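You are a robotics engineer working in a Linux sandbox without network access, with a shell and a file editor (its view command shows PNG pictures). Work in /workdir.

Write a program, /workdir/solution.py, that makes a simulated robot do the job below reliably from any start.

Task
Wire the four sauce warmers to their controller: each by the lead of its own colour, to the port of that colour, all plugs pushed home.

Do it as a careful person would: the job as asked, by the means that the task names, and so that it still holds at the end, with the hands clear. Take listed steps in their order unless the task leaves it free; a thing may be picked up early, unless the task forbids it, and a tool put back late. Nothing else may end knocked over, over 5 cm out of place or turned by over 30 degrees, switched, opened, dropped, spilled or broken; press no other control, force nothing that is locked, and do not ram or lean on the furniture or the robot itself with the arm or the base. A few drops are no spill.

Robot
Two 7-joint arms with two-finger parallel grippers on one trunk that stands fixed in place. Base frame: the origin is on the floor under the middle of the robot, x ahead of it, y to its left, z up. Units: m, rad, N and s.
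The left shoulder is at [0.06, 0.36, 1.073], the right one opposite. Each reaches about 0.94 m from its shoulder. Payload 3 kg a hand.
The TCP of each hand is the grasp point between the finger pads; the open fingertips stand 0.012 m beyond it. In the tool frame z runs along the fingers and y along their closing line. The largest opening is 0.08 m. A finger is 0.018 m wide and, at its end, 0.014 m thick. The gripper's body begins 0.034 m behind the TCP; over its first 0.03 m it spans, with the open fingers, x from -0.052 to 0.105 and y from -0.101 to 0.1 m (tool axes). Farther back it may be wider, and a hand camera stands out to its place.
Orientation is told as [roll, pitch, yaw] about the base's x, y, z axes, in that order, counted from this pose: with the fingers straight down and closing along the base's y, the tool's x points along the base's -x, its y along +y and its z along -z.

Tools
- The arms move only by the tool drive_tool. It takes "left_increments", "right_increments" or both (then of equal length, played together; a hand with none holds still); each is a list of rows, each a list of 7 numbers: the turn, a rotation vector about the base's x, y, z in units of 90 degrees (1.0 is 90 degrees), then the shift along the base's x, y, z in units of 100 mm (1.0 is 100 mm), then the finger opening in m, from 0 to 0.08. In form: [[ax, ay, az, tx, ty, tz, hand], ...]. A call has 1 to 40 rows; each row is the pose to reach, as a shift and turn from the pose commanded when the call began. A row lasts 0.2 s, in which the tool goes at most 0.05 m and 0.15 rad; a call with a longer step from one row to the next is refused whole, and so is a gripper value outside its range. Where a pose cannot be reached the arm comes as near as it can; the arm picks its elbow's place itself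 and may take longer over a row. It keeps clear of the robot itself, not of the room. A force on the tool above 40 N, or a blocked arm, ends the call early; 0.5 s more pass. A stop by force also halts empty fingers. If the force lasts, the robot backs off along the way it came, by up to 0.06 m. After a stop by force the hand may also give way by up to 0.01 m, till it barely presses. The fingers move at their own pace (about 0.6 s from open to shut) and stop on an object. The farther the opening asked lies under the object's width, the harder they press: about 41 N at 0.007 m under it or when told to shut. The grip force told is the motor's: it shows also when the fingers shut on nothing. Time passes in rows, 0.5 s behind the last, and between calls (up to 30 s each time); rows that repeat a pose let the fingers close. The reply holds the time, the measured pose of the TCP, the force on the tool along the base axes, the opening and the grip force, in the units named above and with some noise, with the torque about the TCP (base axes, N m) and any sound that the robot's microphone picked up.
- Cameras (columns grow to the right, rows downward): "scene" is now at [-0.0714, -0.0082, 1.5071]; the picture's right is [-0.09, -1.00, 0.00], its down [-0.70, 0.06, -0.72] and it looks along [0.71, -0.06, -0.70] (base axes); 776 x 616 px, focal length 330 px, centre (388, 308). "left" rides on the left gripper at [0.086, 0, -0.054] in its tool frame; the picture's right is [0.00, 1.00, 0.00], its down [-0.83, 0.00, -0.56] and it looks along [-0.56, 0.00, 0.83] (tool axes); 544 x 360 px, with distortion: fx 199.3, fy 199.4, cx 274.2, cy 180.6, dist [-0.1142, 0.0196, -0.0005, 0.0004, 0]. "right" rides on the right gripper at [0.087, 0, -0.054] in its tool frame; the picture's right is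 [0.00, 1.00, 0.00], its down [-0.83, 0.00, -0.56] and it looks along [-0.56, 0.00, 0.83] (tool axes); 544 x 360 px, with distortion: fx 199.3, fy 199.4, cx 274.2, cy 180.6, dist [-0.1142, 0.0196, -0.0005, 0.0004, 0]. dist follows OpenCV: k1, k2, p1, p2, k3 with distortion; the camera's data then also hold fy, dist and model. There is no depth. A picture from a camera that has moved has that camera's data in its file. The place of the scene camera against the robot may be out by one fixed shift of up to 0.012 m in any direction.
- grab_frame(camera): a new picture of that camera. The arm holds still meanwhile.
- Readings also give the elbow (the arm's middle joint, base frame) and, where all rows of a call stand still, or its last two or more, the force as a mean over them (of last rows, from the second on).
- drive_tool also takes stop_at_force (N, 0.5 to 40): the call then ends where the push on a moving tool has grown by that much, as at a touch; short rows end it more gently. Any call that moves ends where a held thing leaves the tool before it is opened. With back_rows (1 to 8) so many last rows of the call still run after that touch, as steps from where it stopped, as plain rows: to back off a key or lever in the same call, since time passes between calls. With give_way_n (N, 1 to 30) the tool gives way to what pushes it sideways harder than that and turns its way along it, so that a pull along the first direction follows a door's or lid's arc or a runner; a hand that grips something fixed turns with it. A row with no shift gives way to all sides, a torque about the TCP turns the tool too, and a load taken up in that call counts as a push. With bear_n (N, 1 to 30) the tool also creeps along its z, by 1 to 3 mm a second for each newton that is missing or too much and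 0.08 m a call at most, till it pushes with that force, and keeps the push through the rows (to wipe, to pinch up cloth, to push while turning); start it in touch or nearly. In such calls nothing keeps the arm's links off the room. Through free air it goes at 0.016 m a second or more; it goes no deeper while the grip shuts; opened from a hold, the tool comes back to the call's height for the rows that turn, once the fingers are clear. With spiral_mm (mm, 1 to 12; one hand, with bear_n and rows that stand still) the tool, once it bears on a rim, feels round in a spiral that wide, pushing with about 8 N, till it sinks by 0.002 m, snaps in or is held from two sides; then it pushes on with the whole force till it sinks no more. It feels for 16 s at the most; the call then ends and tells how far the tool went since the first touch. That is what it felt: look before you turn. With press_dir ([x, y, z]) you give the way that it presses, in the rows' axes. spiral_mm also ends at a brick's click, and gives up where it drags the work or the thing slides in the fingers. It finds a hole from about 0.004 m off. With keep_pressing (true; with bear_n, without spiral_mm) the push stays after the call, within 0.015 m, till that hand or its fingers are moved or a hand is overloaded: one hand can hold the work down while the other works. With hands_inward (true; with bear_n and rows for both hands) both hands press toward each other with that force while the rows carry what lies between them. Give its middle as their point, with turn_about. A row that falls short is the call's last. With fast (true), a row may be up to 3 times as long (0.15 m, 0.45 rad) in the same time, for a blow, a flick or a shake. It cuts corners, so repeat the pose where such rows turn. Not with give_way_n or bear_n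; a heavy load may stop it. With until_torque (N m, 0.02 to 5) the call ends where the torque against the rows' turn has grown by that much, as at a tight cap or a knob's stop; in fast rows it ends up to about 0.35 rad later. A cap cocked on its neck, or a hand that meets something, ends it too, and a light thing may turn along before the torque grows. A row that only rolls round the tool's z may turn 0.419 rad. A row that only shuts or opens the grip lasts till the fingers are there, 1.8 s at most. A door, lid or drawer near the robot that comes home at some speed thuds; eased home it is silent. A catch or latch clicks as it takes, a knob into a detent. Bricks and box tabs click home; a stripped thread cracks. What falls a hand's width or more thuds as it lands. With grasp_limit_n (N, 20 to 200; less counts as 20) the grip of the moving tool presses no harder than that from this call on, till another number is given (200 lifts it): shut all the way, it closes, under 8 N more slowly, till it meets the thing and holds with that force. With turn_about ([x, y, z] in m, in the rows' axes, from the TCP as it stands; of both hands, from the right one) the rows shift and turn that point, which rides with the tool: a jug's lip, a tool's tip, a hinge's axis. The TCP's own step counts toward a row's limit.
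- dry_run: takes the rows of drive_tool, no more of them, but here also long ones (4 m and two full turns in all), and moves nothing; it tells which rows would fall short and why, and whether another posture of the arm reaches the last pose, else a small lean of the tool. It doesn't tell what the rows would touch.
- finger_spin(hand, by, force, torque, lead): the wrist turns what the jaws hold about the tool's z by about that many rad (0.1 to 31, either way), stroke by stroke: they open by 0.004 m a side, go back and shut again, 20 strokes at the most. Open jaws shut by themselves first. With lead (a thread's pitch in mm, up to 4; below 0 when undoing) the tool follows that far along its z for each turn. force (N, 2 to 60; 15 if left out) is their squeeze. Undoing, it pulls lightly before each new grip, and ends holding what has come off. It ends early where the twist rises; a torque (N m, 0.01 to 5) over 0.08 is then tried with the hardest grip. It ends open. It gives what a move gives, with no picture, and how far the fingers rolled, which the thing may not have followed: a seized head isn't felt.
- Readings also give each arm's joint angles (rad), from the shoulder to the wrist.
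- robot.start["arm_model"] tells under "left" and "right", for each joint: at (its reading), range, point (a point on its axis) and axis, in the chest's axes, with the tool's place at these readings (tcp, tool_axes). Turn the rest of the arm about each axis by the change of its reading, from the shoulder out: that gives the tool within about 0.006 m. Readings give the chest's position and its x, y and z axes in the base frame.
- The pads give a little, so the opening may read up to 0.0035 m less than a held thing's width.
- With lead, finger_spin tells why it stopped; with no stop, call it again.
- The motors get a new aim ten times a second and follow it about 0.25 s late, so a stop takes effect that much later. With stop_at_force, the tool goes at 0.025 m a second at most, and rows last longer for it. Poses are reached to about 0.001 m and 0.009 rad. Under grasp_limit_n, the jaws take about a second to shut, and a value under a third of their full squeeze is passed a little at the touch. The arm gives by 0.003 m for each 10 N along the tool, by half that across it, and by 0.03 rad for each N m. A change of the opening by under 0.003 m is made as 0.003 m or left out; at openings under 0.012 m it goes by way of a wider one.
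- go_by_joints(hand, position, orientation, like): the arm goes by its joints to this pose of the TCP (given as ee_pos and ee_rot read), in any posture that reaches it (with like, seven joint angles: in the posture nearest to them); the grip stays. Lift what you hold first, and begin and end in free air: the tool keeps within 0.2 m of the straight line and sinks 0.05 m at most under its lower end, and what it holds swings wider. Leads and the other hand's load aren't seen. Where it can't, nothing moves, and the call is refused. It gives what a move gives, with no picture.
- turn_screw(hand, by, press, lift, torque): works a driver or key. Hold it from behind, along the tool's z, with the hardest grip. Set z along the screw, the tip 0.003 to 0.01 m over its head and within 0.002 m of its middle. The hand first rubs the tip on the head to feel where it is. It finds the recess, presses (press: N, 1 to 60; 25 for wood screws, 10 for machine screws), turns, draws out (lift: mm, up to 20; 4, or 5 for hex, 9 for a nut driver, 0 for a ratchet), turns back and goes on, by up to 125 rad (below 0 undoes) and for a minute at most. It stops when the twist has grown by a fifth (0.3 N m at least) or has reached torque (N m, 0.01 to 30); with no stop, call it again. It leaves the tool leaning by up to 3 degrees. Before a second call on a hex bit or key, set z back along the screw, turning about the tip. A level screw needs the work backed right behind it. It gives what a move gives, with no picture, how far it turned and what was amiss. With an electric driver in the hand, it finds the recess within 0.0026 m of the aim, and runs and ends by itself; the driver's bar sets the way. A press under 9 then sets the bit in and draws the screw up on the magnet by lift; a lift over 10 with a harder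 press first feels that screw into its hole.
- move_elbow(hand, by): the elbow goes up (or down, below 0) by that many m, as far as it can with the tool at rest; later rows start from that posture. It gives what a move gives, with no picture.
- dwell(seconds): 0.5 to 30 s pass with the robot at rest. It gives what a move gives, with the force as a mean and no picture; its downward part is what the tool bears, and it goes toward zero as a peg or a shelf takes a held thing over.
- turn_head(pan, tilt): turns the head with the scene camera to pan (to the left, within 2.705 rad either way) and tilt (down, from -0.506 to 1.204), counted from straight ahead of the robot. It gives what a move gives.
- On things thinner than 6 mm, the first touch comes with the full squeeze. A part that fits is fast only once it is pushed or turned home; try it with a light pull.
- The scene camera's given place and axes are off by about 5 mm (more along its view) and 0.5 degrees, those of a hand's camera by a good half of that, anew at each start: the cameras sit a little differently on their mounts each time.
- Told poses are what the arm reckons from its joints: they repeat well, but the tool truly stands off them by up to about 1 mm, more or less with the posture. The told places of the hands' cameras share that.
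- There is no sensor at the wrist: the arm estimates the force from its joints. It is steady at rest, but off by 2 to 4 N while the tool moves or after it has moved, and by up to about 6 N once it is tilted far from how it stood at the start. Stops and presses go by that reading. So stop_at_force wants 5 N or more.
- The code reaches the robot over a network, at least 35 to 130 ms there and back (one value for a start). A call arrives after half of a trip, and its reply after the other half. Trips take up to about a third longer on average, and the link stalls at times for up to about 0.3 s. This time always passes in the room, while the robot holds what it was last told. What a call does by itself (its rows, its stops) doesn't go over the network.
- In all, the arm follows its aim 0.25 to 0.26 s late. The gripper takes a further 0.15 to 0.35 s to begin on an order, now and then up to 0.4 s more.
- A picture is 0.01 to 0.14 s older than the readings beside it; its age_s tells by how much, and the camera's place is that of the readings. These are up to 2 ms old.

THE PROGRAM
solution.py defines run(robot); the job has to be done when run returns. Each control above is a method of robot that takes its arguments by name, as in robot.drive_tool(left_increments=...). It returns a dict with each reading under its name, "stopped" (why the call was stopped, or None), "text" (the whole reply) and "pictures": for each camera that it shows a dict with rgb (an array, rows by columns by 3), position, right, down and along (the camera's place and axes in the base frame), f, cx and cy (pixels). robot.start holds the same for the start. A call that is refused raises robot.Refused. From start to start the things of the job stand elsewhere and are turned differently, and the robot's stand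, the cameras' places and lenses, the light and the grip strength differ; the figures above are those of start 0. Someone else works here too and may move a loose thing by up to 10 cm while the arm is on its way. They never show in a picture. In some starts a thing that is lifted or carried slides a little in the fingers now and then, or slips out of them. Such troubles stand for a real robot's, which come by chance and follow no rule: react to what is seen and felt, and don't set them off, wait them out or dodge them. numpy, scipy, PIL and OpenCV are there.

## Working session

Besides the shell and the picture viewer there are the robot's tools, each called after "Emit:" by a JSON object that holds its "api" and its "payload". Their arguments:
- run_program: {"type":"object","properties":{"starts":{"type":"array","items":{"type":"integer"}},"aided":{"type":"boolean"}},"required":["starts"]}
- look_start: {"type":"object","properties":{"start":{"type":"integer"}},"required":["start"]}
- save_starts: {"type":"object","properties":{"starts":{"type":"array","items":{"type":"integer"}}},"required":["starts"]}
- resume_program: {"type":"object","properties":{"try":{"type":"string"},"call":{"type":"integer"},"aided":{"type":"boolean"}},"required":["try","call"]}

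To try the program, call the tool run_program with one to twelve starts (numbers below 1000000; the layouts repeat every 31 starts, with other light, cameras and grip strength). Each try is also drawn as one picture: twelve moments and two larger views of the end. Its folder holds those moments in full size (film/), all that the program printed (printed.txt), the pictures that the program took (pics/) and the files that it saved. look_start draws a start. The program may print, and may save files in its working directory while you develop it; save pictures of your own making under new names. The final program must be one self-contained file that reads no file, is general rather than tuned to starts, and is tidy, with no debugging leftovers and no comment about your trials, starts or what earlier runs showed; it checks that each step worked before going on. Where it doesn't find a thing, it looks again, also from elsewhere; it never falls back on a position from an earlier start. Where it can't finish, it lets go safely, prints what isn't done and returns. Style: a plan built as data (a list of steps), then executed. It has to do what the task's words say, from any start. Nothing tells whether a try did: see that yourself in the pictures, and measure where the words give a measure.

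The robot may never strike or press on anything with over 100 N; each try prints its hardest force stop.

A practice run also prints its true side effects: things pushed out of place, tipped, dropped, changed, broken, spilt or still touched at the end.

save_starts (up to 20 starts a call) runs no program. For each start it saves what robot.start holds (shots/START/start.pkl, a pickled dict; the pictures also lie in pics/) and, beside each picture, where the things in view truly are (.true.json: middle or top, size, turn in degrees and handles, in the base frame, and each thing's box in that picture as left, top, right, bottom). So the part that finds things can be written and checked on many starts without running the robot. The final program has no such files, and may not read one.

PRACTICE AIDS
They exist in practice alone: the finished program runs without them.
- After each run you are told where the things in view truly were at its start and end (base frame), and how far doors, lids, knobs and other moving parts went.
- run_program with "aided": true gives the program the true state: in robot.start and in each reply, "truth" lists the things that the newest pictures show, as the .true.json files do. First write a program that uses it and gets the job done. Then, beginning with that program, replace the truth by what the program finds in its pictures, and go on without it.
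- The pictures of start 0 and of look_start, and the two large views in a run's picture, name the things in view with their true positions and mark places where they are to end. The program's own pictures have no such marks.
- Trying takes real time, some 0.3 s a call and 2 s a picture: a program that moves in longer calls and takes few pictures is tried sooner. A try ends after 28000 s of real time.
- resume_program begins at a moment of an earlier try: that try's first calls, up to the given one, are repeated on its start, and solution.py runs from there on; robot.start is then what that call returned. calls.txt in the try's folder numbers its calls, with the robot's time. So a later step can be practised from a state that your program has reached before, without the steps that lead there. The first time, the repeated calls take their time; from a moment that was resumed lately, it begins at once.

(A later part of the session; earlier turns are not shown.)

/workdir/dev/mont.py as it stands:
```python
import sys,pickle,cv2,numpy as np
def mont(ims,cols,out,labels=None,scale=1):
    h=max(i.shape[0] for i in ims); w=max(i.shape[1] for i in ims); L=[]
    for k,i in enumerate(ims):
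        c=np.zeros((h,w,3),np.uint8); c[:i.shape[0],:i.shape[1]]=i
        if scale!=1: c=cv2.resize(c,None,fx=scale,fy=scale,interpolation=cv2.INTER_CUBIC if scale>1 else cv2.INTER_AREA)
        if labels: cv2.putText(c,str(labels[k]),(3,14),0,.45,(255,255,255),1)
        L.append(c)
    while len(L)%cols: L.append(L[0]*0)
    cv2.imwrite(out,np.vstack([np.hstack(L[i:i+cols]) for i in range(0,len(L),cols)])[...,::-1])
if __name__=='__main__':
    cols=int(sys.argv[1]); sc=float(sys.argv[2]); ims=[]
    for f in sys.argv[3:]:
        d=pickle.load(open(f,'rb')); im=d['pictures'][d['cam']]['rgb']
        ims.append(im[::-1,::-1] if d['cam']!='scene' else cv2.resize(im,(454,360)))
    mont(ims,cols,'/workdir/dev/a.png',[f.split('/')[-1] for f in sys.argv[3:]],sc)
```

View /workdir/dev/a.png

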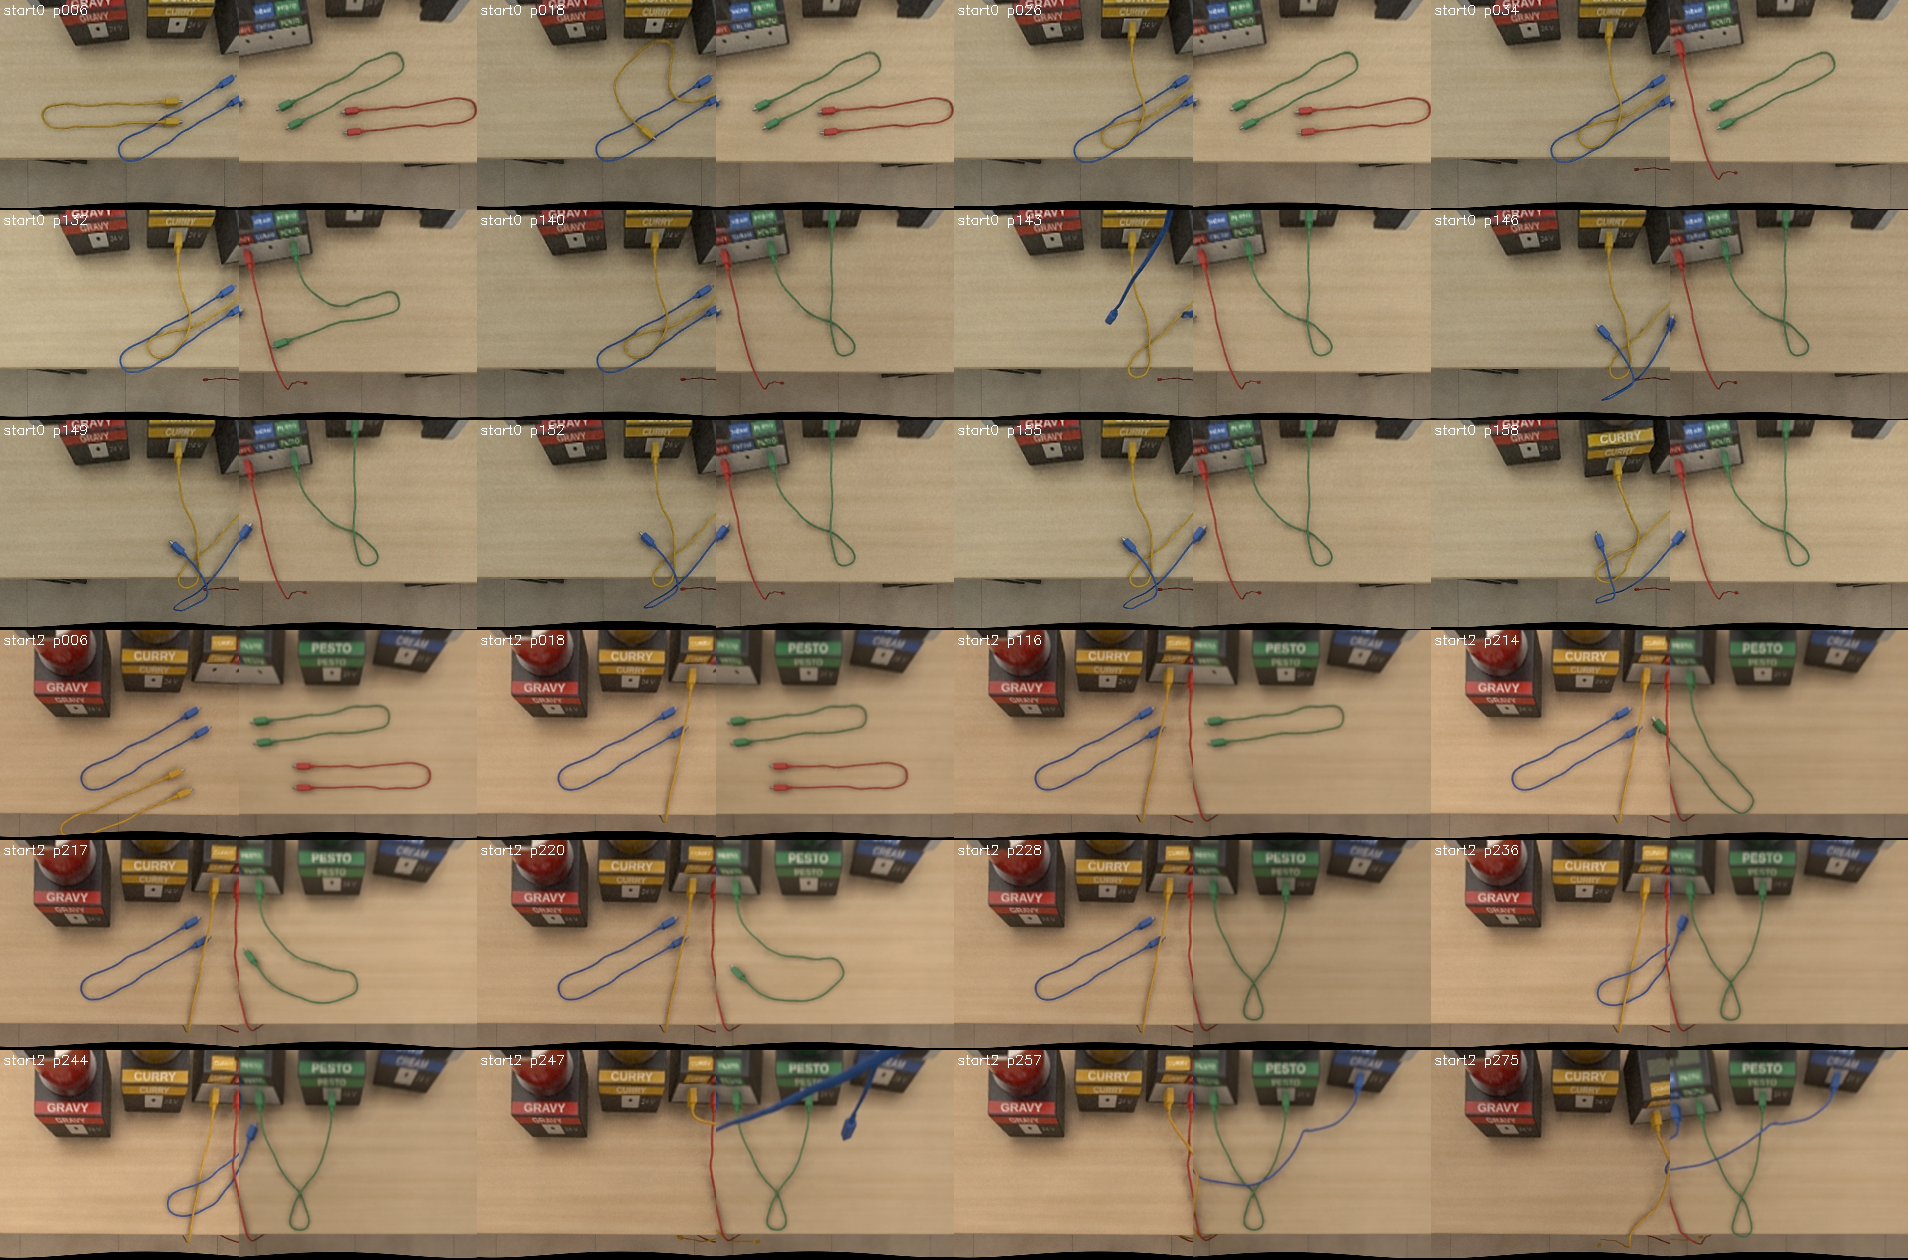

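```bash
cd /workdir/runs && f(){ grep -v "^  #" $1/log.txt | grep -v "^   push\|^box\|err\|^probe\|^hover" | awk -v a=$2 -v b=$3 '{n=$NF; sub("p","",n); if (n+0>=a && n+0<=b) print}' | cut -c1-200; }; f 015_start0 34 60; echo; f 015_start0 140 160; echo; f 015_start2 236 260; grep -B9 -A3 -m1 "^TROUBLE the blue" 015_start0/log.txt | cut -c1-170
```

```text
TROUBLE the red warmer found no loose red plug @168 p41
TROUBLE the red warmer found no loose red plug @195 p50
TROUBLE the red warmer found no loose red plug @222 p59

fetch the blue port blue[707.   30.8 747.8] y301 p-0.1 blue[669.    9.  747.8] y301 p-0.1 | @505 p141
pinch 1.2300 left P[600. 218. 752.] y295 t0.00 r0.00 47 G(a0 u0.00 t0.00 r0.00 c-1) @506 p141
pinched 0.0027 @510 p141
put blue[630.3  39.3 747.8] y-65 p0.0 @510 p141
fetch the blue port blue[701.8 114.7 747.8] y350 p-0.0 | @534 p144
pinch 0.4282 left P[623. 132. 752.] y360 t0.00 r0.00 13 G(a0 u0.22 t0.00 r0.00 c-1) @539 p144
pinched 0.0021 @543 p144
put blue[645.3 146.7 747.8] y0 p0.0 @543 p144
fetch the blue port blue[623.8 142.5 747.8] y43 p-0.1 | @567 p147
pinch 2.8621 left P[593. 116. 752.] y229 t0.00 r0.00 3 G(a0 u3.36 t0.00 r0.00 c-1) @568 p147
pinched 0.0021 @572 p147
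put blue[615.3 131.8 747.8] y50 p0.0 @572 p147
fetch the blue port blue[610.9 132.3 747.8] y48 p-0.1 | @596 p150
pinch 3.2101 left P[570.  93. 752.] y216 t0.00 r0.00 7 G(a0 u3.14 t0.00 r0.00 c-1) @597 p150
pinched 0.0024 @601 p150
put blue[630.3 138.5 747.8] y36 p0.0 @601 p150
fetch the blue port blue[627.9 146.9 747.8] y46 p-0.1 | @625 p153
pinch 0.7317 left P[599. 118. 752.] y42 t0.00 r0.00 3 G(a0 u0.00 t0.00 r0.00 c-1) @626 p153
pinched 0.0027 @631 p153
put blue[615.3 132.9 747.8] y42 p0.0 @631 p153
fetch the blue port blue[617.1 137.5 747.8] y42 p-0.1 | @655 p156
pinch 2.5375 left P[568.  96. 752.] y21 t0.00 r0.00 9 G(a0 u-0.22 t0.00 r0.00 c-1) @656 p156
pinched 0.0030 @660 p156
put blue[630.3 140.5 747.8] y21 p0.0 @660 p156
haul stop [ 6.7  0.8 -2.1] 0.0030 @661 p156
haul stop [ 4.3 -0.2 -2.2] 0.0030 @662 p156
fetch the blue port blue[624.7 151.7 747.8] y19 p-0.0 | @686 p159
pinch 2.3286 left P[586. 139. 752.] y-7 t0.00 r0.00 3 G(a0 u-0.45 t0.00 r0.00 c-1) @687 p159
pinched 0.0030 @691 p159
put blue[630.3 154.3 747.8] y-7 p0.0 @691 p159
haul stop [ 3.5 -3.4 -3.6] 0.0030 @692 p159
haul stop [ 5.2 -3.3 -7.8] 0.0030 @693 p159
TROUBLE the blue port the blue lead is caught @694 p159
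put blue[630.3 156.4 747.8] y-7 p0.0 @694 p159
haul stop [ 4.6 -4.6 -4.8] 0.0030 @695 p159

fetch the blue warmer blue[708.7 -29.4 747. ] y338 p-0.0 | 0.5129 right blue[708.7 -29.4 747. ] y338 p-0.0 G(a0 u0.00 t0.30 r0.00 c5) @819 p237
TROUBLE the blue warmer the fingers met something beside the blue plug @825 p238
fetch the blue warmer blue[709.4 -30.  747. ] y339 p-0.0 | 0.6502 right blue[709.4 -30.  747. ] y339 p-0.0 G(a0 u0.00 t0.15 r0.00 c5) @834 p241
TROUBLE the blue warmer the fingers met something beside the blue plug @840 p242
fetch the blue warmer blue[709.5 -30.3 747. ] y339 p-0.0 | 0.6713 right blue[709.5 -30.3 747. ] y339 p-0.0 G(a-5 u0.00 t0.30 r0.00 c5) @849 p245
pinch 0.6300 right P[590.  34. 752.] y323 t0.00 r0.00 27 G(a0 u0.00 t0.00 r0.00 c-1) @851 p245
pinched 0.0024 @855 p245
put blue[576.5  33.7 747. ] y-66 p0.0 @855 p245
fetch the blue warmer blue[ 711.2 -239.5  747. ] y305 p-0.1 | 0.3450 right blue[ 711.2 -239.5  747. ] y305 p-0.1 G(a0 u0.00 t0.30 r0.23 c1) @872 p248
hold [  4.1  -0.  -15.3] 0.0120 @879 p249
slip 0.0028 0.0120 @886 p252
seat the blue warmer 0.0020 @901 p253
STEP inspect the yellow port @901 p253
seat the yellow port 0.0032 @905 p254
STEP connect the yellow port @905 p254
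STEP inspect the yellow warmer @905 p254
seat the yellow warmer None @910 p255
STEP connect the yellow warmer @910 p255
  #690 [974.0 5s] l20 [0.5861, 0.1393, 0.7529] [-0.002, -0.002, -0.124] F [1.2, -0.4, 1.2] op 0.0327 {'stop_at_force': 6.0}  ['stops so far: 1, the hardest at 40 N']
  #691 [975.4 5s] l2 [0.5862, 0.1393, 0.7529] [-0.002, 0.007, -0.124] F [0.6, -0.3, 0.5] op 0.003   ['stops so far: 1, the hardest at 40 N']
pinched 0.0030 @691 p159
put blue[630.3 154.3 747.8] y-7 p0.0 @691 p159
  #692 [981.5 22s] l8 [0.5882, 0.1363, 0.8622] [-0.004, 0.005, -0.128] F [4.1, -3.7, -3.1] op 0.003 {'stop_at_force': 10.0} stopped in row 6 (left hand): the force on the
haul stop [ 3.5 -3.4 -3.6] 0.0030 @692 p159
  #693 [984.5 15s] l3 [0.5858, 0.1388, 0.9063] [0.003, 0.005, -0.122] F [5.8, -3.6, -7.3] op 0.003 {'stop_at_force': 10.0} stopped in row 3 (left hand): the force on the 
haul stop [ 5.2 -3.3 -7.8] 0.0030 @693 p159
  #694 [985.4 4s] l2 [0.584, 0.1414, 0.8707] [0.005, 0.005, -0.12] F [-0.2, 0.8, 0.9] op 0.003   ['stops so far: 1, the hardest at 40 N']
TROUBLE the blue port the blue lead is caught @694 p159
put blue[630.3 156.4 747.8] y-7 p0.0 @694 p159
  #695 [988.4 11s] l3 [0.5852, 0.1405, 0.9031] [0.003, 0.005, -0.12] F [4.4, -3.8, -3.9] op 0.003 {'stop_at_force': 10.0} stopped in row 3 (left hand): the force on the t
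haul stop [ 4.6 -4.6 -4.8] 0.0030 @695 p159
```

```bash
cd /workdir/dev && python3 mont.py 3 1 ../runs/015_start0/p141*.pkl ../runs/015_start0/p142*.pkl ../runs/015_start0/p036*.pkl ../runs/015_start2/p245*.pkl ../runs/015_start2/p247*.pkl ../runs/015_start2/p238*.pkl; grep -A12 "^pinched.*p245" ../runs/015_start2/log.txt | cut -c1-130
```

```text
pinched 0.0024 @855 p245
put blue[576.5  33.7 747. ] y-66 p0.0 @855 p245
  #856 [1158.1 31s] r8 [0.5901, 0.0337, 0.9102] [0.0, 0.001, -0.646] F [0.0, -2.3, -1.5] op 0.0024 {'stop_at_force': 10.0}  
  #857 [1160.5 9s] r4 [0.5609, 0.0696, 0.9103] [-0.002, -0.001, -1.148] F [-0.2, -0.7, -0.4] op 0.0024 {'stop_at_force': 10.0}  
  #858 [1162.5 7s] r7 [0.5601, 0.0689, 0.8854] [-0.002, -0.001, -1.148] F [-1.3, -1.9, 0.8] op 0.0024 {'stop_at_force': 8.0}  
  #859 [1167.1 16s] r20 [0.5401, 0.1128, 0.8234] [-0.002, -0.001, -1.148] F [-0.8, -0.9, 3.1] op 0.0024 {'stop_at_force': 8.0}  
  #860 [1171.2 15s] r18 [0.5235, 0.1522, 0.7678] [-0.002, -0.001, -1.148] F [0.2, -1.0, 2.3] op 0.0024 {'stop_at_force': 8.0}  
  #861 [1172.6 5s] r4 [0.5226, 0.1522, 0.7549] [0.005, -0.005, -1.14] F [-0.2, -0.9, 3.1] op 0.0024 {'stop_at_force': 6.0}  
  #862 [1178.4 16s] r2 [0.5226, 0.1521, 0.755] [0.011, 0.002, -1.139] F [-0.9, -1.4, 2.2] op 0.0225   
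  #863 [1179.7 5s] r4 [0.522, 0.1523, 0.7852] [0.009, 0.002, -1.139] F [-1.6, -1.5, 0.1] op 0.0225   
  #864 [1181.5 6s] r6 [0.5219, 0.1516, 0.9106] [0.011, 0.002, -1.139] F [-0.9, -0.9, -1.6] op 0.0225   
  #865 [1184.1 11s] r10 [0.6008, -0.1994, 0.9803] [-0.005, 0.0, 0.003] F [0.6, -1.2, 0.1] op 0.0795   
  #866 pic 246 right
```

View /workdir/dev/a.png

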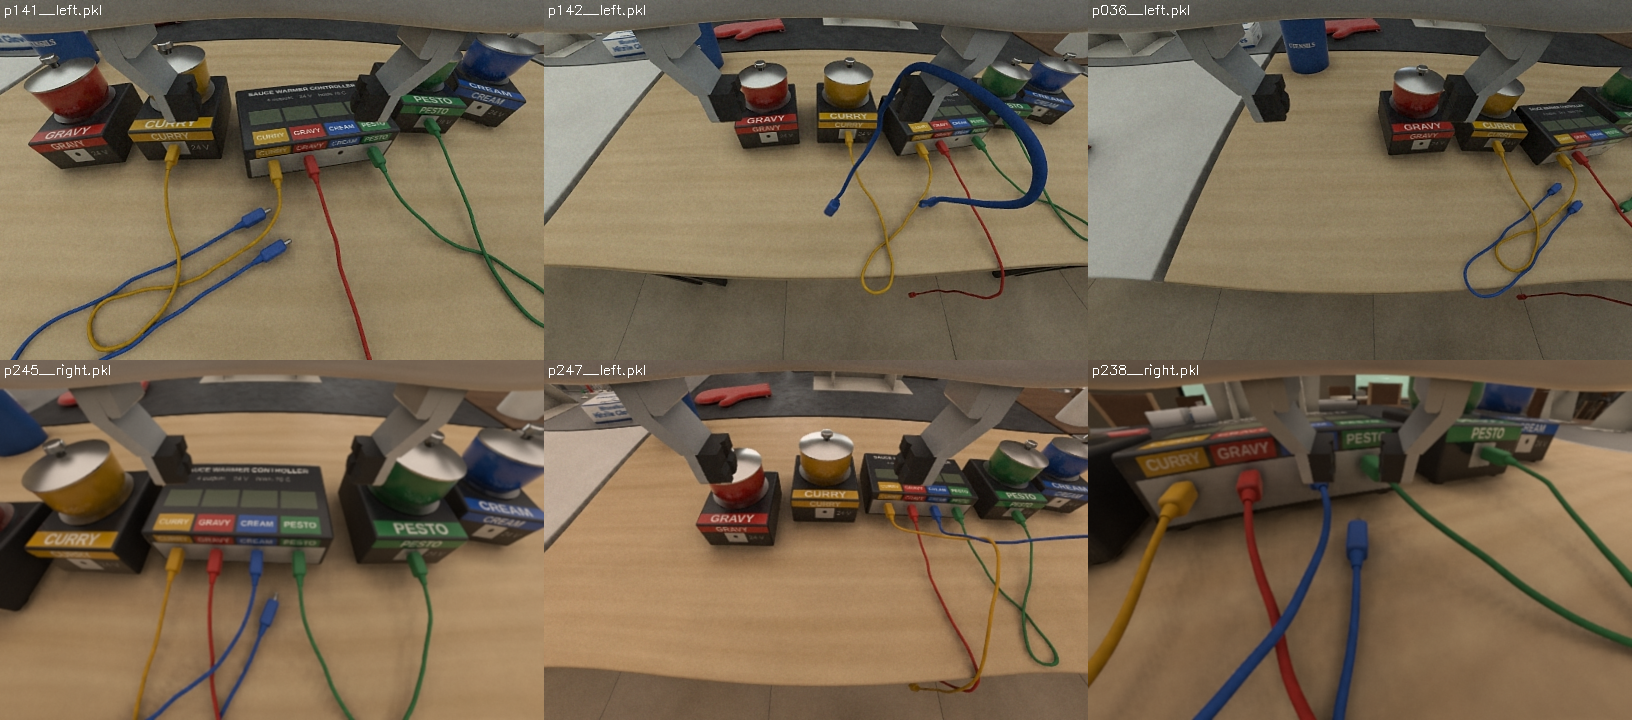

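```bash
cd /workdir; ls; ls dev; wc -l dev/p*.py
```

```text
__pycache__
dev
pics
runs
shots
solution.py
start0
a.png
b.png
base.py
build.sh
e1.py
e2.py
e3.py
e4.py
e5.py
e6.py
e_over.py
e_push.py
geo.py
held.pkl
layouts.pkl
ls_truth.py
m0.png
m1.png
m2.png
m3.png
mk.sh
mont.py
mounts.pkl
p0_head.py
p1_vision.py
p2_plugs.py
p3_space.py
p4_arm.py
p5_bench.py
p6_job.py
seq.py
t1.py
t2.py
t3.py
t4.py
t5.py
t6.py
t7.py
t8.py
t_bench.py
t_common.py
t_held_data.py
t_held_show.py
t_hold.py
t_layouts.py
t_stat.py
t_trace.py
top.py
v1
x_log.py
x_tail.py
  111 dev/p0_head.py
  428 dev/p1_vision.py
  163 dev/p2_plugs.py
  152 dev/p3_space.py
  139 dev/p4_arm.py
  229 dev/p5_bench.py
  461 dev/p6_job.py
 1683 total
```

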